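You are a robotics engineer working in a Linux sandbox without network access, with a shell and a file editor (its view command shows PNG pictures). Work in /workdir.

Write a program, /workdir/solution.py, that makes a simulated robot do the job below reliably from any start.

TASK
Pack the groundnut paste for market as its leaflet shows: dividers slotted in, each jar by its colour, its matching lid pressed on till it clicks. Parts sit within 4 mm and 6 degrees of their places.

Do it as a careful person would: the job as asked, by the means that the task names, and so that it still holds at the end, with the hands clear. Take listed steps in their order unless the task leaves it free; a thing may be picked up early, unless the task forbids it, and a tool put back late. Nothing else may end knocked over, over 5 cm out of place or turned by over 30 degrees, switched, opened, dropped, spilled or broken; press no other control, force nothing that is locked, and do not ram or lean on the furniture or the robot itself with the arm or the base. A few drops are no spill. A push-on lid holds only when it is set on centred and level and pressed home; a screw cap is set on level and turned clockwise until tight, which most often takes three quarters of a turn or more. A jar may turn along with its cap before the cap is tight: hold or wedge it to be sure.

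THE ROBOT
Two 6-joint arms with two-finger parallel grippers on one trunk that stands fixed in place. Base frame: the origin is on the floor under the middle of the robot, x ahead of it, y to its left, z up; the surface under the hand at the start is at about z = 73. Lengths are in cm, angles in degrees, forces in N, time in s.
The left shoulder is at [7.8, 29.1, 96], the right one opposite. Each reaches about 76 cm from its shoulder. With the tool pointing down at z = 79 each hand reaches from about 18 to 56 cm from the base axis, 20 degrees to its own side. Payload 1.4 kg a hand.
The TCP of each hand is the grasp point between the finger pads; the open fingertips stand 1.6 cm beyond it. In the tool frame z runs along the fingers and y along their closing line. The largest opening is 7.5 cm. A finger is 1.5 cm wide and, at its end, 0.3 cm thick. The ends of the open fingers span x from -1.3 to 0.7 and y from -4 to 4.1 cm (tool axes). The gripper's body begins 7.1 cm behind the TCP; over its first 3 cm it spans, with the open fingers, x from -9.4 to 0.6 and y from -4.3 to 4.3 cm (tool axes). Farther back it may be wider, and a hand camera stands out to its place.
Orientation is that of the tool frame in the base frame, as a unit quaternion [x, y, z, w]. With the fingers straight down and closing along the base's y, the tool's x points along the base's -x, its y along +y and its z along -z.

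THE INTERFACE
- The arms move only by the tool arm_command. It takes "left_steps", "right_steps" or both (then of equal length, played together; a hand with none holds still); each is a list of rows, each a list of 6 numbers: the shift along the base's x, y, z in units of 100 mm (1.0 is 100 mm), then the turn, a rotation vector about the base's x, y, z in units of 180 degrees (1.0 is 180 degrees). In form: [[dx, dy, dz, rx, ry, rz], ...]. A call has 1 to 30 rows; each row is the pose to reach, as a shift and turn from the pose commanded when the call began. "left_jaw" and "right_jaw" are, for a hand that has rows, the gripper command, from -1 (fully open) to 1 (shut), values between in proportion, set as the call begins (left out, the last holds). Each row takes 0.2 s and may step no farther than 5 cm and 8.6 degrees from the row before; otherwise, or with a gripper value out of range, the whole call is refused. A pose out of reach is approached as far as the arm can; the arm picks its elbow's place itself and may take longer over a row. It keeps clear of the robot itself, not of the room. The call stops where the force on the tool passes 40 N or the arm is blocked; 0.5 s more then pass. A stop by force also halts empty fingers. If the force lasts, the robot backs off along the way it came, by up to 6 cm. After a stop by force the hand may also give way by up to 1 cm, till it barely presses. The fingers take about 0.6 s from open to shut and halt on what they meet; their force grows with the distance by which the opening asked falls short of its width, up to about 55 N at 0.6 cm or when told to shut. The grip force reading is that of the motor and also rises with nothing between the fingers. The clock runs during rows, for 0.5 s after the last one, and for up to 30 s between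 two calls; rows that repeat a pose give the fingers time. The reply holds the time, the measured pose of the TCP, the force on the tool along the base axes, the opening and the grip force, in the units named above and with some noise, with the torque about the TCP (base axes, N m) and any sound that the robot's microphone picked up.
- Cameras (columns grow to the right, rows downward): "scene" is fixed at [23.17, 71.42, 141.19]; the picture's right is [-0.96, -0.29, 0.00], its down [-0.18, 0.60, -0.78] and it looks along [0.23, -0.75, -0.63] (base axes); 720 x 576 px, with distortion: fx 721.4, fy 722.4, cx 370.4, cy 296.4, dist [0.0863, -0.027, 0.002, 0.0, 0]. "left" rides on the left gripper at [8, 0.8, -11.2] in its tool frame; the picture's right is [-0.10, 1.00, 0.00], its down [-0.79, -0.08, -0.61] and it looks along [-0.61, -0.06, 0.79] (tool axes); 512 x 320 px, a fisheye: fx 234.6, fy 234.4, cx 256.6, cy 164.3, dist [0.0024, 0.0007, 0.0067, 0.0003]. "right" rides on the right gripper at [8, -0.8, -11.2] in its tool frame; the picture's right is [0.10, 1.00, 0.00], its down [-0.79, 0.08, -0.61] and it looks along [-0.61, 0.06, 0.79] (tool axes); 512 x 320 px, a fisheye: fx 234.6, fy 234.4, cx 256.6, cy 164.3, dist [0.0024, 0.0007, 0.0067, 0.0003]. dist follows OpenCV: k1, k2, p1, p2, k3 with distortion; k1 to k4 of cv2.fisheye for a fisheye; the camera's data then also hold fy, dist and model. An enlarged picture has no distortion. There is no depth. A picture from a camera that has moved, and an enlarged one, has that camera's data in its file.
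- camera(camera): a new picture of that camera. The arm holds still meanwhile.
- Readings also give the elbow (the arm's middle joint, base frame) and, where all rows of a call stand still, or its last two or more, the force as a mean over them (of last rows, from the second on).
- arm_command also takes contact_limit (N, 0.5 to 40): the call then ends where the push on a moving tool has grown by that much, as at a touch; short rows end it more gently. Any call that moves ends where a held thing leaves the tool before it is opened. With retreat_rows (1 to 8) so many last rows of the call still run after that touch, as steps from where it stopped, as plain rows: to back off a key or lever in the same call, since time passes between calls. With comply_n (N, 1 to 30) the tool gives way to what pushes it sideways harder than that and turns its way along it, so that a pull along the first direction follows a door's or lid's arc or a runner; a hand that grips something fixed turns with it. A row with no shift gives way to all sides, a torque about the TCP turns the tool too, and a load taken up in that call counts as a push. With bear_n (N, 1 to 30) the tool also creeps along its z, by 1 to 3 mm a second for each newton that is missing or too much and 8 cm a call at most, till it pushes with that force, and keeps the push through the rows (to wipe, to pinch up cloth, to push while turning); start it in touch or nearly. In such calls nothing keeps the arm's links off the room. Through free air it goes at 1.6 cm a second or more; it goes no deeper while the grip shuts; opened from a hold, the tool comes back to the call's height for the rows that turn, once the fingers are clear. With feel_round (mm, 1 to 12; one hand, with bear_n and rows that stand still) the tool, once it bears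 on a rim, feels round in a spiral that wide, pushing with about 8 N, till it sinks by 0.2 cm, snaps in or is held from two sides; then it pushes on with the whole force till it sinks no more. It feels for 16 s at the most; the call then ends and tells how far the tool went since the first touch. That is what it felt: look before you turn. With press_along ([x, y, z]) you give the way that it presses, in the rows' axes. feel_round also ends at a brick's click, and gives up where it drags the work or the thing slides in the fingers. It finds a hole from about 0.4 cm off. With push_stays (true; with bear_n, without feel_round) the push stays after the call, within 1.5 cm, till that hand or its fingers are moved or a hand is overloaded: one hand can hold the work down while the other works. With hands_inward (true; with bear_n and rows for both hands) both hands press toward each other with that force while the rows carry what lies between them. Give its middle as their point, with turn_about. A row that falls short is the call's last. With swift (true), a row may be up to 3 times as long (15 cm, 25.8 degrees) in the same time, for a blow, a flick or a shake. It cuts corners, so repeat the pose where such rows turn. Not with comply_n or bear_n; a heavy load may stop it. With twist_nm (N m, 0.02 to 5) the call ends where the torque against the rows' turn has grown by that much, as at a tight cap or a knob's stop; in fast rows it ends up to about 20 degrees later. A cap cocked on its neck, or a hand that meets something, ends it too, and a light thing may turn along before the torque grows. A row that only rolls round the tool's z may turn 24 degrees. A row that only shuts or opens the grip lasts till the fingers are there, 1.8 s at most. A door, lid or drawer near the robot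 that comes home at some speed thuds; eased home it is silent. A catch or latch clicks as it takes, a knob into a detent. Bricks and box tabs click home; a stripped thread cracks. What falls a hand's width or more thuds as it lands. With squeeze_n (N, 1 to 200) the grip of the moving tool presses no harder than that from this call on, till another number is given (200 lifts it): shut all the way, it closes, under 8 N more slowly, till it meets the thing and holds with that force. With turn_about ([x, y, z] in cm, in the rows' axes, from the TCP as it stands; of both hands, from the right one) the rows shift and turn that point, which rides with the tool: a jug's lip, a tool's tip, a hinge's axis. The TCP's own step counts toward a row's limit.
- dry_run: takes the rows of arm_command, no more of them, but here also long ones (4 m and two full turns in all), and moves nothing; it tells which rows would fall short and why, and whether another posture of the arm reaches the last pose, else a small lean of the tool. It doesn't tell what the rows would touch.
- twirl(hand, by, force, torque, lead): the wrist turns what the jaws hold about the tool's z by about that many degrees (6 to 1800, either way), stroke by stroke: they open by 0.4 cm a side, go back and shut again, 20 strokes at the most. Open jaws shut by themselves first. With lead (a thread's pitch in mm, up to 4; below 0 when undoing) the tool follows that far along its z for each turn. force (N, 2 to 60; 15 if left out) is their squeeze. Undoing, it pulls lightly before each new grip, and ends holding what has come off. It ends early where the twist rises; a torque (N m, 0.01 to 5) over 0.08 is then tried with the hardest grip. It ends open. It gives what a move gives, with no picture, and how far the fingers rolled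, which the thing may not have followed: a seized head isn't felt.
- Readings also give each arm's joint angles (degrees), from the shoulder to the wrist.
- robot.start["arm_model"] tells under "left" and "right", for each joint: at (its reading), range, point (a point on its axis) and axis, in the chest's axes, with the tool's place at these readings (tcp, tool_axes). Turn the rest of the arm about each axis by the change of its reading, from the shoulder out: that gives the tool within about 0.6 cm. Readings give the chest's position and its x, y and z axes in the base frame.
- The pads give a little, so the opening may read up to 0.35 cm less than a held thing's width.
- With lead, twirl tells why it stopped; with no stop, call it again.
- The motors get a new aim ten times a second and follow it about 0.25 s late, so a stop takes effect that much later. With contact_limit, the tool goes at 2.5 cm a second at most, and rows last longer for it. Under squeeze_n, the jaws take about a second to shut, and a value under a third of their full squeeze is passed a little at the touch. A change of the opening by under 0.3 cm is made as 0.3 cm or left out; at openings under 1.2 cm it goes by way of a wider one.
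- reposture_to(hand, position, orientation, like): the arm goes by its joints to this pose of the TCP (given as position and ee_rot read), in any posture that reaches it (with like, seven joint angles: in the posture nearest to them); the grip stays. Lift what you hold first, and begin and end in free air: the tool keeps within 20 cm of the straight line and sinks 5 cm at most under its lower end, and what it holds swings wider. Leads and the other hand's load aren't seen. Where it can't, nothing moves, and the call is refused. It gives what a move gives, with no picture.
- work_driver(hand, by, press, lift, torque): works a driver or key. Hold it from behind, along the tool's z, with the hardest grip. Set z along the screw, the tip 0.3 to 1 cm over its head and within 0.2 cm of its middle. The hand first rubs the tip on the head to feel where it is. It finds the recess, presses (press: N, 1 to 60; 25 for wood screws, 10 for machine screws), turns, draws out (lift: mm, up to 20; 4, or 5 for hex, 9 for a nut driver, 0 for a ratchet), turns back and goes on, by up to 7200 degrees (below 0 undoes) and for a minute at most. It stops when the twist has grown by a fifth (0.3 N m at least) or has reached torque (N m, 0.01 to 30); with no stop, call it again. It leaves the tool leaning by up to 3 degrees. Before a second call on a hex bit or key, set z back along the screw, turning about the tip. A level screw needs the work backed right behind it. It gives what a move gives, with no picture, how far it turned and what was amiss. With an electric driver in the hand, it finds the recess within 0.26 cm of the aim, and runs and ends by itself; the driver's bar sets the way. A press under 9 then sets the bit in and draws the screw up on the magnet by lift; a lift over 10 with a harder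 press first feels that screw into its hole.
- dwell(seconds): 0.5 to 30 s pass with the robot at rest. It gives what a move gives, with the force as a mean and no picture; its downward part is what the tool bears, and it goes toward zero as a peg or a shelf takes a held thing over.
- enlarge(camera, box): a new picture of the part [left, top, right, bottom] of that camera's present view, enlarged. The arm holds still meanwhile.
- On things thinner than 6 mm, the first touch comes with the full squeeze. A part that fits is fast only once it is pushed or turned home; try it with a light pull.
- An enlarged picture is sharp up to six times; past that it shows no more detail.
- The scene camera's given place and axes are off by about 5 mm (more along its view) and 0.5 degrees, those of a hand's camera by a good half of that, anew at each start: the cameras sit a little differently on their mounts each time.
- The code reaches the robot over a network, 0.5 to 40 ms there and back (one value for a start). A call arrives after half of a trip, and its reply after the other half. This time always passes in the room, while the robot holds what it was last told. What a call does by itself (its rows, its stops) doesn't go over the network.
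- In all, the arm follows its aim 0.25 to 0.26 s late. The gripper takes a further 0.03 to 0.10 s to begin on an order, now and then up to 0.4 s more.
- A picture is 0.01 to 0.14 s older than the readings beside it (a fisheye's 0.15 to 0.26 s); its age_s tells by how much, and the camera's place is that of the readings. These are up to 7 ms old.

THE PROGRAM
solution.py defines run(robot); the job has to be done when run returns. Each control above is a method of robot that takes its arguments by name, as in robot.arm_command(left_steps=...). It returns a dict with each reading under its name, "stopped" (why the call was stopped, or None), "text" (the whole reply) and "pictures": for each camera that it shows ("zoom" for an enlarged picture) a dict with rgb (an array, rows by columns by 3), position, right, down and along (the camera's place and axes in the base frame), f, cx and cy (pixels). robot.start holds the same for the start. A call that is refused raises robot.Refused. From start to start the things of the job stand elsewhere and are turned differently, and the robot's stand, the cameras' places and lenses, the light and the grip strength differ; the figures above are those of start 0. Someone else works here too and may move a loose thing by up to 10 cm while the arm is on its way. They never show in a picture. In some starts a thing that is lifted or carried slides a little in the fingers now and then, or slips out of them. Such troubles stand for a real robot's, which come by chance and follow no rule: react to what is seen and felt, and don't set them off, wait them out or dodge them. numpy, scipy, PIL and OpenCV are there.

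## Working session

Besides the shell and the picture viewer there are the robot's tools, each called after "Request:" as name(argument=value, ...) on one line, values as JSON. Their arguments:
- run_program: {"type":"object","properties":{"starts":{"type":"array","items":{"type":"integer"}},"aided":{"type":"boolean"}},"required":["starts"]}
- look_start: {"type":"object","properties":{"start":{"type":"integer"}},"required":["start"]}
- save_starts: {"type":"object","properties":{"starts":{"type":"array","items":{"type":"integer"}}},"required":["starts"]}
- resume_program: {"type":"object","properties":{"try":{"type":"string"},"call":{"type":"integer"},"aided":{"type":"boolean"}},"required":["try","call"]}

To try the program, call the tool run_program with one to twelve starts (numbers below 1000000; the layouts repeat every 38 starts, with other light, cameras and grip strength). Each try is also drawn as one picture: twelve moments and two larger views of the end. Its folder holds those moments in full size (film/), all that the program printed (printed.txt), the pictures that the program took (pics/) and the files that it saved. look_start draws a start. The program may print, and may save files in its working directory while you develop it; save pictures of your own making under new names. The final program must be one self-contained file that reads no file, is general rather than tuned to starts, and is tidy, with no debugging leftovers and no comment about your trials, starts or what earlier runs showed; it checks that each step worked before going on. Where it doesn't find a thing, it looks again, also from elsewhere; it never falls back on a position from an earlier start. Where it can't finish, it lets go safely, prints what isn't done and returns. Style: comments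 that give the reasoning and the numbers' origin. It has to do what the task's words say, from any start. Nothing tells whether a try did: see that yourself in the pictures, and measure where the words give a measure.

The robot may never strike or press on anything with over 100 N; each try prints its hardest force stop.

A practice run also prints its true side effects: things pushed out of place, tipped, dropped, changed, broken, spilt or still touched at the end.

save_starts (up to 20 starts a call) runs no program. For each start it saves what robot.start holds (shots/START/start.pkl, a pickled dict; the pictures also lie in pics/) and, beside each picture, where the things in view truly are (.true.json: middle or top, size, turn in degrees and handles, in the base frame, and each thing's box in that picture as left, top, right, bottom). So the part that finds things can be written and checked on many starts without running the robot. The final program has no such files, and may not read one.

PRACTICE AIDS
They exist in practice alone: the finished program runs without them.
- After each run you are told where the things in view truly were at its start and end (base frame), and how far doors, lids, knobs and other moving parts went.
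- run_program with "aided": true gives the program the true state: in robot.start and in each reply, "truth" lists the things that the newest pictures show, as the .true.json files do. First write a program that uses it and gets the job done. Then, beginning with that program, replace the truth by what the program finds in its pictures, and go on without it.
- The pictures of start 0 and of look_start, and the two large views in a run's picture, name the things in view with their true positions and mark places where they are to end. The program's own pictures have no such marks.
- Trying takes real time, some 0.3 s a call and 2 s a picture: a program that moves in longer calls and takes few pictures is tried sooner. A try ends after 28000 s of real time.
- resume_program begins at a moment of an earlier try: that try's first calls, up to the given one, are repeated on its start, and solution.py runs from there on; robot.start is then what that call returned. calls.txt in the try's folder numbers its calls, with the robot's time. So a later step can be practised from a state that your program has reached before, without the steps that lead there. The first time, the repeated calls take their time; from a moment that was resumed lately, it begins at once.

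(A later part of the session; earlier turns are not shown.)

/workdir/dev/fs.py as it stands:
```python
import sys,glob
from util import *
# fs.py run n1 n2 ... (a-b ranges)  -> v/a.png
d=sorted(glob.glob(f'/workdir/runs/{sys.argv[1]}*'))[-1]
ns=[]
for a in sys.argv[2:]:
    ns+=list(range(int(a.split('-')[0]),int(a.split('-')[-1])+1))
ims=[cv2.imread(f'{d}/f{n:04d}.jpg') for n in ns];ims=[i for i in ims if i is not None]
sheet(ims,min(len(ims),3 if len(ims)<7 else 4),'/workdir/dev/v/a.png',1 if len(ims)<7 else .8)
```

Request:
run_program(starts=[44,49,53,59,60,62,64,74])

```text
start 44: the program ran to its end; ended at 109 s after 69 calls; force stops 0; side effects: none; picture: runs/021_start44/film.png
truly, at the start (base frame, cm): market crate middle [39.7, 12.0, 75.3], turned -87.0 degrees; long divider middle [26.0, 10.4, 75.6], turned -80.0 degrees; short divider middle [17.7, 9.0, 75.6], turned -80.0 degrees; short divider middle [21.8, 9.7, 75.6], turned -80.0 degrees; smooth paste jar middle [55.0, 14.1, 76.1], turned 172.0 degrees; smooth paste jar middle [40.6, 35.7, 76.1], turned -85.0 degrees; smooth paste jar middle [26.2, 25.5, 76.1], turned -31.0 degrees; crunchy paste jar middle [54.4, 24.5, 76.1], turned 58.0 degrees; crunchy paste jar middle [40.6, 27.8, 76.1], turned -83.0 degrees; crunchy paste jar middle [26.7, 34.5, 76.1], turned -77.0 degrees; jar lid middle [52.2, -14.8, 73.8], turned -61.0 degrees; jar lid middle [36.3, -3.9, 73.8], turned -91.0 degrees; jar lid middle [32.0, -14.1, 73.8], turned 92.0 degrees; jar lid middle [55.5, -4.7, 73.8], turned -154.0 degrees; jar lid middle [40.1, -11.4, 73.8], turned -6.0 degrees; jar lid middle [26.1, -5.9, 73.8], turned -85.0 degrees
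truly, at the end (base frame, cm): market crate middle [39.7, 12.0, 75.3], turned -87.0 degrees; long divider middle [26.0, 10.4, 75.6], turned -80.0 degrees; short divider middle [17.7, 9.0, 75.6], turned -80.0 degrees; short divider middle [21.8, 9.7, 75.6], turned -80.0 degrees; smooth paste jar middle [55.0, 14.1, 76.1], turned 172.0 degrees; smooth paste jar middle [40.6, 35.7, 76.1], turned -85.0 degrees; smooth paste jar middle [26.2, 25.5, 76.1], turned -31.0 degrees; crunchy paste jar middle [54.4, 24.5, 76.1], turned 58.0 degrees; crunchy paste jar middle [40.6, 27.8, 76.1], turned -83.0 degrees; crunchy paste jar middle [26.7, 34.5, 76.1], turned -77.0 degrees; jar lid middle [52.2, -14.8, 73.8], turned -61.0 degrees; jar lid middle [36.3, -3.9, 73.8], turned -91.0 degrees; jar lid middle [32.0, -14.1, 73.8], turned 92.0 degrees; jar lid middle [55.5, -4.7, 73.8], turned -154.0 degrees; jar lid middle [40.1, -11.4, 73.8], turned -6.0 degrees; jar lid middle [26.1, -5.9, 73.8], turned -85.0 degrees
12]
  calibrated right [-0.02  0.18  0.61  2.89 -2.68 -2.21] [1.   1.2  1.2  1.5  1.5  3.   0.89 0.44 0.77 0.44 0.21 0.91] [ 38.68  11.86 -86.85]
    [7] fingers score 0.63 n 59 z 2.5 [ 0.06 -0.12 -0.05  0.41 -0.28 -0.34]
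    [8] crate score 0.85 n 584 z 1.3 [ 0.27 -1.79 -0.55  1.34 -0.39  0.23]
    [9] crate score 0.84 n 652 z 1.2 [ 0.12 -0.22  0.14  0.05  0.16 -0.16]
    [10] crate score 0.86 n 642 z 1.1 [-0.19  0.16  0.05  0.08 -0.08 -0.02]
  calibrated left [ 0.2  -0.57  0.62  1.49 -1.09  0.36] [0.36 0.46 0.61 0.34 0.19 0.65 0.28 0.42 0.75 0.44 0.21 0.7 ] [ 38.84  11.72 -86.95]
..........

start 49: the program ran to its end; ended at 112 s after 71 calls; force stops 0; side effects: none; picture: runs/021_start49/film.png
truly, at the start (base frame, cm): market crate middle [50.4, 2.1, 75.3], turned 1.0 degrees; long divider middle [31.3, 14.6, 75.6], turned -84.0 degrees; short divider middle [23.0, 13.7, 75.6], turned -84.0 degrees; short divider middle [27.2, 14.1, 75.6], turned -84.0 degrees; smooth paste jar middle [60.6, 15.8, 76.1], turned 70.0 degrees; smooth paste jar middle [43.8, 31.1, 76.1], turned -75.0 degrees; smooth paste jar middle [39.8, 18.7, 76.1], turned 27.0 degrees; crunchy paste jar middle [63.2, 28.1, 76.1], turned 171.0 degrees; crunchy paste jar middle [54.4, 26.1, 76.1], turned 110.0 degrees; crunchy paste jar middle [33.0, 29.8, 76.1], turned 63.0 degrees; jar lid middle [59.9, -23.6, 73.8], turned 120.0 degrees; jar lid middle [34.7, -0.8, 73.8], turned -2.0 degrees; jar lid middle [26.5, -16.1, 73.8], turned 31.0 degrees; jar lid middle [54.2, -12.2, 73.8], turned 54.0 degrees; jar lid middle [38.2, -22.1, 73.8], turned -128.0 degrees; jar lid middle [22.8, -0.7, 73.8], turned -4.0 degrees
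truly, at the end (base frame, cm): market crate middle [50.4, 2.1, 75.3], turned 1.0 degrees; long divider middle [31.3, 14.6, 75.6], turned -84.0 degrees; short divider middle [23.0, 13.7, 75.6], turned -84.0 degrees; short divider middle [27.2, 14.1, 75.6], turned -84.0 degrees; smooth paste jar middle [60.6, 15.8, 76.1], turned 70.0 degrees; smooth paste jar middle [43.8, 31.1, 76.1], turned -75.0 degrees; smooth paste jar middle [39.8, 18.7, 76.1], turned 27.0 degrees; crunchy paste jar middle [63.2, 28.1, 76.1], turned 171.0 degrees; crunchy paste jar middle [54.4, 26.1, 76.1], turned 110.0 degrees; crunchy paste jar middle [33.0, 29.8, 76.1], turned 63.0 degrees; jar lid middle [59.9, -23.6, 73.8], turned 120.0 degrees; jar lid middle [34.7, -0.8, 73.8], turned -2.0 degrees; jar lid middle [26.5, -16.1, 73.8], turned 31.0 degrees; jar lid middle [54.2, -12.2, 73.8], turned 54.0 degrees; jar lid middle [38.2, -22.1, 73.8], turned -128.0 degrees; jar lid middle [22.8, -0.7, 73.8], turned -4.0 degrees
2   0.01]
  calibrated right [-0.14  0.51 -0.29  2.53  0.4   2.59] [1.   1.2  1.2  1.5  1.5  3.   0.87 0.44 0.8  0.46 0.2  0.86] [49.52  2.32  0.84]
    [7] fingers score 0.58 n 54 z 2.3 [-0.07 -0.03  0.08  0.05  0.41  0.37]
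    [8] crate score 0.74 n 662 z 1.2 [-1.13 -0.99  1.44  0.9  -1.03  0.77]
    [9] crate score 0.77 n 598 z 2.4 [-0.7  -0.37  0.11  0.13  0.16 -0.15]
    [10] crate score 0.80 n 539 z 2.3 [-0.33 -0.24  0.13  0.19 -0.23 -0.12]
  calibrated left [ 0.08  0.33  0.21  1.44  0.43 -1.86] [0.28 0.42 0.74 0.43 0.21 0.63 0.27 0.43 0.79 0.45 0.2  0.69] [49.72  2.06  0.68]
..........

start 53: the program ran to its end; ended at 109 s after 70 calls; force stops 0; side effects: none; picture: runs/021_start53/film.png
truly, at the start (base frame, cm): market crate middle [61.0, -0.6, 75.3], turned 174.0 degrees; long divider middle [41.5, 2.0, 75.6], turned -75.0 degrees; short divider middle [33.4, -0.2, 75.6], turned -75.0 degrees; short divider middle [37.5, 0.9, 75.6], turned -75.0 degrees; smooth paste jar middle [63.2, 16.4, 76.1], turned -128.0 degrees; smooth paste jar middle [53.9, 26.9, 76.1], turned -80.0 degrees; smooth paste jar middle [42.0, 18.5, 76.1], turned -86.0 degrees; crunchy paste jar middle [67.0, 28.1, 76.1], turned -33.0 degrees; crunchy paste jar middle [54.3, 16.0, 76.1], turned -101.0 degrees; crunchy paste jar middle [40.4, 27.0, 76.1], turned -73.0 degrees; jar lid middle [71.4, -28.6, 73.8], turned -129.0 degrees; jar lid middle [54.4, -20.0, 73.8], turned 23.0 degrees; jar lid middle [40.3, -25.1, 73.8], turned 40.0 degrees; jar lid middle [63.3, -19.9, 73.8], turned 12.0 degrees; jar lid middle [54.4, -29.8, 73.8], turned 14.0 degrees; jar lid middle [43.9, -12.6, 73.8], turned -3.0 degrees
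truly, at the end (base frame, cm): market crate middle [61.0, -0.6, 75.3], turned 174.0 degrees; long divider middle [41.5, 2.0, 75.6], turned -75.0 degrees; short divider middle [33.4, -0.2, 75.6], turned -75.0 degrees; short divider middle [37.5, 0.9, 75.6], turned -75.0 degrees; smooth paste jar middle [63.2, 16.4, 76.1], turned -128.0 degrees; smooth paste jar middle [53.9, 26.9, 76.1], turned -80.0 degrees; smooth paste jar middle [42.0, 18.5, 76.1], turned -86.0 degrees; crunchy paste jar middle [67.0, 28.1, 76.1], turned -33.0 degrees; crunchy paste jar middle [54.3, 16.0, 76.1], turned -101.0 degrees; crunchy paste jar middle [40.4, 27.0, 76.1], turned -73.0 degrees; jar lid middle [71.4, -28.6, 73.8], turned -129.0 degrees; jar lid middle [54.4, -20.0, 73.8], turned 23.0 degrees; jar lid middle [40.3, -25.1, 73.8], turned 40.0 degrees; jar lid middle [63.3, -19.9, 73.8], turned 12.0 degrees; jar lid middle [54.4, -29.8, 73.8], turned 14.0 degrees; jar lid middle [43.9, -12.6, 73.8], turned -3.0 degrees
] fingers score 0.37 n 41 z 2.1 [-0.   -0.08  0.01  0.44 -0.28 -0.05]
    [8] crate score 0.82 n 479 z 1.3 [-0.57 -0.5   1.79  0.33  0.23  1.28]
    [9] crate score 0.82 n 590 z 6.6 [ 0.16  0.52  0.13  0.75  0.46 -0.53]
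    [10] crate score 0.81 n 596 z 3.2 [ 0.26  0.74 -0.05  0.76  0.5  -0.5 ]
    [11] crate score 0.16 n 166 z 2.4 [ 0.02  0.12  0.17  0.2  -0.34  0.07]
    [12] crate score 0.88 n 579 z 2.6 [-0.14 -0.15  0.11 -1.06 -1.39  0.33]
  calibrated left [ 0.14  0.96  0.57 -0.82 -0.57 -2.97] [0.28 0.53 0.99 0.54 0.21 0.58 0.28 0.49 0.9  0.51 0.2  0.61] [ 60.01  -0.77 173.08]
..........

start 59: the program ran to its end; ended at 113 s after 70 calls; force stops 0; side effects: none; picture: runs/021_start59/film.png
truly, at the start (base frame, cm): market crate middle [45.0, 6.1, 75.3], turned -95.0 degrees; long divider middle [33.0, 4.8, 75.6], turned -91.0 degrees; short divider middle [24.6, 5.0, 75.6], turned -91.0 degrees; short divider middle [28.8, 4.9, 75.6], turned -91.0 degrees; smooth paste jar middle [53.7, 22.2, 76.1], turned -169.0 degrees; smooth paste jar middle [44.5, 31.9, 76.1], turned -85.0 degrees; smooth paste jar middle [34.4, 25.7, 76.1], turned -89.0 degrees; crunchy paste jar middle [61.9, 32.2, 76.1], turned -93.0 degrees; crunchy paste jar middle [44.0, 22.3, 76.1], turned -93.0 degrees; crunchy paste jar middle [32.8, 35.2, 76.1], turned 122.0 degrees; jar lid middle [61.0, -23.2, 73.8], turned -16.0 degrees; jar lid middle [44.4, -10.4, 73.8], turned 14.0 degrees; jar lid middle [33.7, -25.1, 73.8], turned 170.0 degrees; jar lid middle [52.3, -9.9, 73.8], turned 2.0 degrees; jar lid middle [47.7, -21.1, 73.8], turned -108.0 degrees; jar lid middle [35.8, -12.8, 73.8], turned -10.0 degrees
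truly, at the end (base frame, cm): market crate middle [45.0, 6.1, 75.3], turned -95.0 degrees; long divider middle [33.0, 4.8, 75.6], turned -91.0 degrees; short divider middle [24.6, 5.0, 75.6], turned -91.0 degrees; short divider middle [28.8, 4.9, 75.6], turned -91.0 degrees; smooth paste jar middle [53.7, 22.2, 76.1], turned -169.0 degrees; smooth paste jar middle [44.5, 31.9, 76.1], turned -85.0 degrees; smooth paste jar middle [34.4, 25.7, 76.1], turned -89.0 degrees; crunchy paste jar middle [61.9, 32.2, 76.1], turned -93.0 degrees; crunchy paste jar middle [44.0, 22.3, 76.1], turned -93.0 degrees; crunchy paste jar middle [32.8, 35.2, 76.1], turned 122.0 degrees; jar lid middle [61.0, -23.2, 73.8], turned -16.0 degrees; jar lid middle [44.4, -10.4, 73.8], turned 14.0 degrees; jar lid middle [33.7, -25.1, 73.8], turned 170.0 degrees; jar lid middle [52.3, -9.9, 73.8], turned 2.0 degrees; jar lid middle [47.7, -21.1, 73.8], turned -108.0 degrees; jar lid middle [35.8, -12.8, 73.8], turned -10.0 degrees
5  1.5  3.   0.86 0.41 0.74 0.43 0.21 0.89] [ 43.91   5.92 -94.15]
    [13] fingers score 0.60 n 57 z 0.6 [-0.06 -0.05  0.01  0.   -0.05 -0.08]
    [14] crate score 0.75 n 505 z 3.7 [ 1.3  -0.25 -1.98  0.31  1.27 -2.24]
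    [15] crate score 0.48 n 340 z 4.2 [-1.41 -0.64  0.01 -0.19 -0.15  0.58]
    [16] crate score 0.57 n 431 z 4.0 [-1.28 -0.24  0.13 -0.27 -1.34  0.66]
    [17] crate score 0.62 n 422 z 4.8 [ 0.59 -1.2  -0.12  0.43  0.22  0.51]
  calibrated left [-1.4  -1.03 -2.44  3.01 -0.26  3.51] [0.32 0.47 0.73 0.42 0.21 0.72 0.31 0.4  0.72 0.43 0.21 0.73] [ 43.74   4.93 -94.01]
..........

start 60: the program ran to its end; ended at 112 s after 69 calls; force stops 0; side effects: none; picture: runs/021_start60/film.png
truly, at the start (base frame, cm): market crate middle [41.5, -3.5, 75.3], turned -90.0 degrees; long divider middle [26.8, -3.1, 75.6], turned -95.0 degrees; short divider middle [18.4, -2.5, 75.6], turned -95.0 degrees; short divider middle [22.6, -2.8, 75.6], turned -95.0 degrees; smooth paste jar middle [52.3, 13.4, 76.1], turned 12.0 degrees; smooth paste jar middle [41.8, 21.0, 76.1], turned -92.0 degrees; smooth paste jar middle [28.4, 14.3, 76.1], turned -180.0 degrees; crunchy paste jar middle [54.8, 21.4, 76.1], turned -102.0 degrees; crunchy paste jar middle [41.4, 13.6, 76.1], turned -94.0 degrees; crunchy paste jar middle [20.6, 10.8, 76.1], turned -115.0 degrees; jar lid middle [52.7, -26.1, 73.8], turned -122.0 degrees; jar lid middle [42.9, -20.0, 73.8], turned -25.0 degrees; jar lid middle [20.9, -29.0, 73.8], turned 84.0 degrees; jar lid middle [55.8, -5.1, 73.8], turned 108.0 degrees; jar lid middle [35.8, -30.4, 73.8], turned 48.0 degrees; jar lid middle [25.3, -19.3, 73.8], turned -10.0 degrees
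truly, at the end (base frame, cm): market crate middle [41.5, -3.5, 75.3], turned -90.0 degrees; long divider middle [26.8, -3.1, 75.6], turned -95.0 degrees; short divider middle [18.4, -2.5, 75.6], turned -95.0 degrees; short divider middle [22.6, -2.8, 75.6], turned -95.0 degrees; smooth paste jar middle [52.3, 13.4, 76.1], turned 12.0 degrees; smooth paste jar middle [41.8, 21.0, 76.1], turned -92.0 degrees; smooth paste jar middle [28.4, 14.3, 76.1], turned -180.0 degrees; crunchy paste jar middle [54.8, 21.4, 76.1], turned -102.0 degrees; crunchy paste jar middle [41.4, 13.6, 76.1], turned -94.0 degrees; crunchy paste jar middle [20.6, 10.8, 76.1], turned -115.0 degrees; jar lid middle [52.7, -26.1, 73.8], turned -122.0 degrees; jar lid middle [42.9, -20.0, 73.8], turned -25.0 degrees; jar lid middle [20.9, -29.0, 73.8], turned 84.0 degrees; jar lid middle [55.8, -5.1, 73.8], turned 108.0 degrees; jar lid middle [35.8, -30.4, 73.8], turned 48.0 degrees; jar lid middle [25.3, -19.3, 73.8], turned -10.0 degrees
15]
  calibrated right [ 0.05 -0.39  0.39  0.22 -1.16 -0.15] [1.   1.2  1.2  1.5  1.5  3.   0.91 0.47 0.73 0.41 0.2  0.85] [ 41.54  -3.91 -90.91]
    [7] fingers score 0.66 n 63 z 1.7 [-0.03 -0.11 -0.07  0.03 -0.38 -0.07]
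    [8] crate score 0.78 n 649 z 3.0 [ 0.18  3.58  2.83 -0.44  1.01 -0.19]
    [9] crate score 0.72 n 566 z 2.6 [ 0.16 -0.38  0.07  0.09  0.07 -0.42]
    [10] crate score 0.79 n 608 z 1.1 [-0.12  0.1  -0.04 -0.    0.05  0.13]
  calibrated left [-1.3   0.11 -0.32 -2.14  1.44 -2.49] [0.31 0.43 0.72 0.41 0.2  0.65 0.31 0.45 0.7  0.4  0.2  0.68] [ 41.89  -4.21 -91.56]
..........

start 62: the program ran to its end; ended at 109 s after 70 calls; force stops 0; side effects: none; picture: runs/021_start62/film.png
truly, at the start (base frame, cm): market crate middle [59.5, 4.3, 75.3], turned 161.0 degrees; long divider middle [40.5, 7.9, 75.6], turned -79.0 degrees; short divider middle [32.2, 6.3, 75.6], turned -79.0 degrees; short divider middle [36.3, 7.1, 75.6], turned -79.0 degrees; smooth paste jar middle [65.6, 24.5, 76.1], turned -103.0 degrees; smooth paste jar middle [54.5, 31.9, 76.1], turned -85.0 degrees; smooth paste jar middle [42.6, 23.1, 76.1], turned -71.0 degrees; crunchy paste jar middle [66.3, 33.1, 76.1], turned -162.0 degrees; crunchy paste jar middle [54.3, 19.3, 76.1], turned -7.0 degrees; crunchy paste jar middle [44.1, 32.8, 76.1], turned -66.0 degrees; jar lid middle [77.4, -18.4, 73.8], turned -131.0 degrees; jar lid middle [52.5, -11.5, 73.8], turned -8.0 degrees; jar lid middle [46.5, -23.4, 73.8], turned 159.0 degrees; jar lid middle [64.1, -13.2, 73.8], turned 42.0 degrees; jar lid middle [59.8, -22.2, 73.8], turned -21.0 degrees; jar lid middle [42.8, -11.1, 73.8], turned 100.0 degrees
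truly, at the end (base frame, cm): market crate middle [59.5, 4.3, 75.3], turned 161.0 degrees; long divider middle [40.5, 7.9, 75.6], turned -79.0 degrees; short divider middle [32.2, 6.3, 75.6], turned -79.0 degrees; short divider middle [36.3, 7.1, 75.6], turned -79.0 degrees; smooth paste jar middle [65.6, 24.5, 76.1], turned -103.0 degrees; smooth paste jar middle [54.5, 31.9, 76.1], turned -85.0 degrees; smooth paste jar middle [42.6, 23.1, 76.1], turned -71.0 degrees; crunchy paste jar middle [66.3, 33.1, 76.1], turned -162.0 degrees; crunchy paste jar middle [54.3, 19.3, 76.1], turned -7.0 degrees; crunchy paste jar middle [44.1, 32.8, 76.1], turned -66.0 degrees; jar lid middle [77.4, -18.4, 73.8], turned -131.0 degrees; jar lid middle [52.5, -11.5, 73.8], turned -8.0 degrees; jar lid middle [46.5, -23.4, 73.8], turned 159.0 degrees; jar lid middle [64.1, -13.2, 73.8], turned 42.0 degrees; jar lid middle [59.8, -22.2, 73.8], turned -21.0 degrees; jar lid middle [42.8, -11.1, 73.8], turned 100.0 degrees
08]
  calibrated right [-0.01  0.34 -0.62 -0.74  0.76  1.1 ] [1.   1.2  1.2  1.5  1.5  3.   0.86 0.5  0.93 0.53 0.2  0.66] [ 59.77   5.   162.92]
    [7] fingers score 0.51 n 55 z 1.2 [ 0.1  -0.1  -0.01  0.09  0.22 -0.06]
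    [8] crate score 0.88 n 490 z 1.2 [-1.01  1.39  1.72 -0.35 -0.2  -0.23]
    [9] crate score 0.79 n 625 z 1.3 [ 0.22  0.55 -0.06 -0.09 -0.16 -0.03]
    [10] crate score 0.80 n 535 z 1.1 [-0.08  0.03 -0.1  -0.06  0.13 -0.01]
  calibrated left [-0.17  0.18 -0.46 -0.76  1.   -2.47] [0.28 0.52 0.96 0.52 0.21 0.5  0.27 0.5  0.92 0.53 0.2  0.55] [ 60.01   4.64 162.18]
..........

start 64: the program ran to its end; ended at 111 s after 69 calls; force stops 0; side effects: none; picture: runs/021_start64/film.png
truly, at the start (base frame, cm): market crate middle [61.5, 6.5, 75.3], turned -90.0 degrees; long divider middle [48.4, 5.7, 75.6], turned -97.0 degrees; short divider middle [40.1, 6.7, 75.6], turned -97.0 degrees; short divider middle [44.3, 6.2, 75.6], turned -97.0 degrees; smooth paste jar middle [75.5, 12.2, 76.1], turned -71.0 degrees; smooth paste jar middle [56.9, 29.6, 76.1], turned -80.0 degrees; smooth paste jar middle [41.1, 23.3, 76.1], turned 37.0 degrees; crunchy paste jar middle [70.9, 28.3, 76.1], turned 150.0 degrees; crunchy paste jar middle [60.4, 22.0, 76.1], turned 92.0 degrees; crunchy paste jar middle [40.4, 33.3, 76.1], turned 86.0 degrees; jar lid middle [70.6, -20.4, 73.8], turned -146.0 degrees; jar lid middle [63.0, -11.6, 73.8], turned -10.0 degrees; jar lid middle [45.0, -24.3, 73.8], turned 77.0 degrees; jar lid middle [75.0, -2.7, 73.8], turned 90.0 degrees; jar lid middle [56.7, -24.2, 73.8], turned 68.0 degrees; jar lid middle [50.5, -10.0, 73.8], turned -50.0 degrees
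truly, at the end (base frame, cm): market crate middle [61.5, 6.5, 75.3], turned -90.0 degrees; long divider middle [48.4, 5.7, 75.6], turned -97.0 degrees; short divider middle [40.1, 6.7, 75.6], turned -97.0 degrees; short divider middle [44.3, 6.2, 75.6], turned -97.0 degrees; smooth paste jar middle [75.5, 12.2, 76.1], turned -71.0 degrees; smooth paste jar middle [56.9, 29.6, 76.1], turned -80.0 degrees; smooth paste jar middle [41.1, 23.3, 76.1], turned 37.0 degrees; crunchy paste jar middle [70.9, 28.3, 76.1], turned 150.0 degrees; crunchy paste jar middle [60.4, 22.0, 76.1], turned 92.0 degrees; crunchy paste jar middle [40.4, 33.3, 76.1], turned 86.0 degrees; jar lid middle [70.6, -20.4, 73.8], turned -146.0 degrees; jar lid middle [63.0, -11.6, 73.8], turned -10.0 degrees; jar lid middle [45.0, -24.3, 73.8], turned 77.0 degrees; jar lid middle [75.0, -2.7, 73.8], turned 90.0 degrees; jar lid middle [56.7, -24.2, 73.8], turned 68.0 degrees; jar lid middle [50.5, -10.0, 73.8], turned -50.0 degrees
2]
  calibrated right [ 0.74 -0.    0.29  0.72 -0.81 -0.01] [1.   1.2  1.2  1.5  1.5  3.   0.82 0.54 0.99 0.56 0.21 0.73] [ 60.68   7.47 -88.21]
    [8] fingers score 0.60 n 60 z 1.5 [-0.1   0.   -0.03 -0.18 -0.21 -0.2 ]
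    [9] crate score 0.74 n 553 z 4.6 [ 0.51  4.15  1.08  0.74 -0.   -1.19]
    [10] crate score 0.71 n 571 z 2.2 [ 0.71  0.6   0.04  0.   -0.16  0.06]
    [11] crate score 0.75 n 525 z 2.5 [-0.07  0.18 -0.04 -0.37 -0.1  -0.02]
  calibrated left [-1.77 -0.08 -1.03 -2.86  0.45 -2.1 ] [0.28 0.49 0.91 0.52 0.2  0.48 0.26 0.53 0.98 0.55 0.21 0.58] [ 62.67   4.89 -90.87]
..........

start 74: the program ran to its end; ended at 110 s after 72 calls; force stops 0; side effects: none; picture: runs/021_start74/film.png
truly, at the start (base frame, cm): market crate middle [56.0, -5.0, 75.3], turned -89.0 degrees; long divider middle [40.7, 4.0, 75.6], turned -105.0 degrees; short divider middle [32.6, 6.2, 75.6], turned -105.0 degrees; short divider middle [36.6, 5.1, 75.6], turned -105.0 degrees; smooth paste jar middle [69.1, 8.8, 76.1], turned 19.0 degrees; smooth paste jar middle [56.8, 22.8, 76.1], turned -5.0 degrees; smooth paste jar middle [49.8, 12.4, 76.1], turned -126.0 degrees; crunchy paste jar middle [69.5, 17.6, 76.1], turned 68.0 degrees; crunchy paste jar middle [59.0, 11.3, 76.1], turned 1.0 degrees; crunchy paste jar middle [45.7, 23.0, 76.1], turned -59.0 degrees; jar lid middle [72.5, -33.5, 73.8], turned -118.0 degrees; jar lid middle [53.4, -20.7, 73.8], turned -5.0 degrees; jar lid middle [44.8, -32.9, 73.8], turned 45.0 degrees; jar lid middle [68.4, -24.0, 73.8], turned 160.0 degrees; jar lid middle [55.4, -32.4, 73.8], turned 17.0 degrees; jar lid middle [38.5, -14.1, 73.8], turned -8.0 degrees
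truly, at the end (base frame, cm): market crate middle [56.0, -5.0, 75.3], turned -89.0 degrees; long divider middle [40.7, 4.0, 75.6], turned -105.0 degrees; short divider middle [32.6, 6.2, 75.6], turned -105.0 degrees; short divider middle [36.6, 5.1, 75.6], turned -105.0 degrees; smooth paste jar middle [69.1, 8.8, 76.1], turned 19.0 degrees; smooth paste jar middle [56.8, 22.8, 76.1], turned -5.0 degrees; smooth paste jar middle [49.8, 12.4, 76.1], turned -126.0 degrees; crunchy paste jar middle [69.5, 17.6, 76.1], turned 68.0 degrees; crunchy paste jar middle [59.0, 11.3, 76.1], turned 1.0 degrees; crunchy paste jar middle [45.7, 23.0, 76.1], turned -59.0 degrees; jar lid middle [72.5, -33.5, 73.8], turned -118.0 degrees; jar lid middle [53.4, -20.7, 73.8], turned -5.0 degrees; jar lid middle [44.8, -32.9, 73.8], turned 45.0 degrees; jar lid middle [68.4, -24.0, 73.8], turned 160.0 degrees; jar lid middle [55.4, -32.4, 73.8], turned 17.0 degrees; jar lid middle [38.5, -14.1, 73.8], turned -8.0 degrees
15]
  calibrated right [-0.03 -0.47  0.99  1.16  0.31  0.45] [1.   1.2  1.2  1.5  1.5  3.   0.88 0.45 0.82 0.47 0.21 0.86] [ 55.3   -5.   -88.77]
    [7] fingers score 0.60 n 59 z 2.0 [-0.1  -0.06 -0.04 -0.23 -0.13  0.38]
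    [8] crate score 0.86 n 605 z 2.2 [-2.09 -1.76  5.56  1.33 -0.25  1.05]
    [9] crate score 0.68 n 556 z 2.8 [ 0.31  0.14 -0.17  0.24 -0.27 -0.27]
    [10] crate score 0.91 n 629 z 2.1 [-0.62 -0.2   0.12 -0.06 -0.2   0.03]
  calibrated left [ 0.27  0.19  0.6   2.06 -0.34 -5.69] [0.27 0.51 0.97 0.53 0.2  0.59 0.27 0.45 0.81 0.46 0.21 0.65] [ 55.19  -4.86 -88.66]
..........
```

```bash
cd /workdir/dev; sed -i "s/print('.'\*10+'\\\\n'\*1900)/print('-'*700)/" dbg.py; grep -n "700" dbg.py; for s in 53 59 64; do grep -v '^$' ../runs/021_start$s/printed.txt | cut -c1-110; done; python3 fs.py 021_start59 10-17
```

```text
77:        print('-'*700)
    [1] spot crate score 0.68 n 750 z 0.6 [-0.04  0.29  1.42  0.11 -0.05 -0.36]
    [2] spot crate score 0.68 n 728 z 2.5 [ 0.02  0.13 -2.37 -3.44 -0.19 -0.64]
CRATE [ 60.75   0.21 173.63]
    [3] fingers score 0.68 n 67 z 0.7 [ 0.08 -0.05 -0.06  0.07 -0.05  0.08]
    [4] crate score 0.75 n 469 z 1.2 [-0.45 -2.06 -0.46  0.69 -0.22  0.56]
    [5] crate score 0.87 n 573 z 0.5 [ 0.43 -0.19  0.03 -0.06  0.07  0.02]
    [6] crate score 0.84 n 540 z 1.1 [-0.22 -0.13 -0.04  0.01 -0.09 -0.13]
  calibrated right [-0.09  0.04  0.27  1.21  1.5   0.8 ] [1.   1.2  1.2  1.5  1.5  3.   0.86 0.49 0.91 0.51 0.
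    [7] fingers score 0.37 n 41 z 2.1 [-0.   -0.08  0.01  0.44 -0.28 -0.05]
    [8] crate score 0.82 n 479 z 1.3 [-0.57 -0.5   1.79  0.33  0.23  1.28]
    [9] crate score 0.82 n 590 z 6.6 [ 0.16  0.52  0.13  0.75  0.46 -0.53]
    [10] crate score 0.81 n 596 z 3.2 [ 0.26  0.74 -0.05  0.76  0.5  -0.5 ]
    [11] crate score 0.16 n 166 z 2.4 [ 0.02  0.12  0.17  0.2  -0.34  0.07]
    [12] crate score 0.88 n 579 z 2.6 [-0.14 -0.15  0.11 -1.06 -1.39  0.33]
  calibrated left [ 0.14  0.96  0.57 -0.82 -0.57 -2.97] [0.28 0.53 0.99 0.54 0.21 0.58 0.28 0.49 0.9  0.51 0.2
..........
    [1] spot crate score 0.42 n 323 z 1.9 [-1.4   0.62  0.45  0.85 -0.52 -2.38]
    [2] spot crate score 0.51 n 468 z 2.0 [-0.32  0.63  1.08  0.32  2.91 -0.07]
    [3] spot crate score 0.65 n 423 z 3.2 [ 0.71  3.8  -0.39  2.48 -1.15 -2.78]
    [4] spot crate score 0.65 n 425 z 4.5 [ 0.73  3.85 -0.38  2.07 -4.95 -2.76]
    [5] spot crate score 0.19 n 120 z 1.9 [-0.88  0.78  1.79  1.15  0.35 -2.32]
    [6] spot crate score 0.31 n 188 z 2.9 [-2.27 -0.36  7.29  0.25  0.12  1.78]
    [7] spot crate score 0.74 n 597 z 1.5 [ 0.2  -2.45 -2.73 -0.13  0.25  0.07]
    [8] spot crate score 0.74 n 598 z 2.9 [ 0.11 -2.45  1.27  0.27  3.84  0.07]
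CRATE [ 46.47   5.85 -94.73]
    [9] fingers score 0.66 n 64 z 2.2 [ 0.09 -0.11 -0.06  0.51  0.02  0.13]
    [10] crate score 0.76 n 667 z 1.9 [ 1.94 -2.04  0.39 -1.57  1.57  0.74]
    [11] crate score 0.78 n 582 z 2.9 [ 0.55 -0.4  -0.24  0.28  0.13  0.38]
    [12] crate score 0.73 n 576 z 1.7 [ 0.52 -0.2   0.06  0.06 -0.17 -0.09]
  calibrated right [-0.45 -0.2   1.5   1.66  0.21  0.78] [1.   1.2  1.2  1.5  1.5  3.   0.86 0.41 0.74 0.43 0.
    [13] fingers score 0.60 n 57 z 0.6 [-0.06 -0.05  0.01  0.   -0.05 -0.08]
    [14] crate score 0.75 n 505 z 3.7 [ 1.3  -0.25 -1.98  0.31  1.27 -2.24]
    [15] crate score 0.48 n 340 z 4.2 [-1.41 -0.64  0.01 -0.19 -0.15  0.58]
    [16] crate score 0.57 n 431 z 4.0 [-1.28 -0.24  0.13 -0.27 -1.34  0.66]
    [17] crate score 0.62 n 422 z 4.8 [ 0.59 -1.2  -0.12  0.43  0.22  0.51]
  calibrated left [-1.4  -1.03 -2.44  3.01 -0.26  3.51] [0.32 0.47 0.73 0.42 0.21 0.72 0.31 0.4  0.72 0.43 0.2
..........
    [1] spot crate score 0.59 n 592 z 1.0 [-0.71  0.26  1.88 -0.13  1.12  0.09]
    [2] spot crate score 0.59 n 607 z 3.1 [-0.79  0.48  1.89  0.03  4.42  0.31]
    [3] spot crate score 0.76 n 243 z 2.6 [ 2.17 -2.62  1.34  2.64 -0.75 -0.88]
CRATE [ 58.25   9.22 -86.62]
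    [4] fingers score 0.63 n 65 z 1.0 [ 0.   -0.03  0.01 -0.2  -0.08 -0.11]
    [5] crate score 0.72 n 436 z 1.6 [ 1.04 -0.38 -2.22  3.12 -1.79  0.44]
    [6] crate score 0.67 n 532 z 1.4 [-0.18  0.71 -0.13  0.13  0.07 -0.23]
    [7] crate score 0.80 n 505 z 0.5 [ 0.1  -0.16  0.03 -0.   -0.01 -0.02]
  calibrated right [ 0.74 -0.    0.29  0.72 -0.81 -0.01] [1.   1.2  1.2  1.5  1.5  3.   0.82 0.54 0.99 0.56 0.
    [8] fingers score 0.60 n 60 z 1.5 [-0.1   0.   -0.03 -0.18 -0.21 -0.2 ]
    [9] crate score 0.74 n 553 z 4.6 [ 0.51  4.15  1.08  0.74 -0.   -1.19]
    [10] crate score 0.71 n 571 z 2.2 [ 0.71  0.6   0.04  0.   -0.16  0.06]
    [11] crate score 0.75 n 525 z 2.5 [-0.07  0.18 -0.04 -0.37 -0.1  -0.02]
  calibrated left [-1.77 -0.08 -1.03 -2.86  0.45 -2.1 ] [0.28 0.49 0.91 0.52 0.2  0.48 0.26 0.53 0.98 0.55 0.2
..........
```

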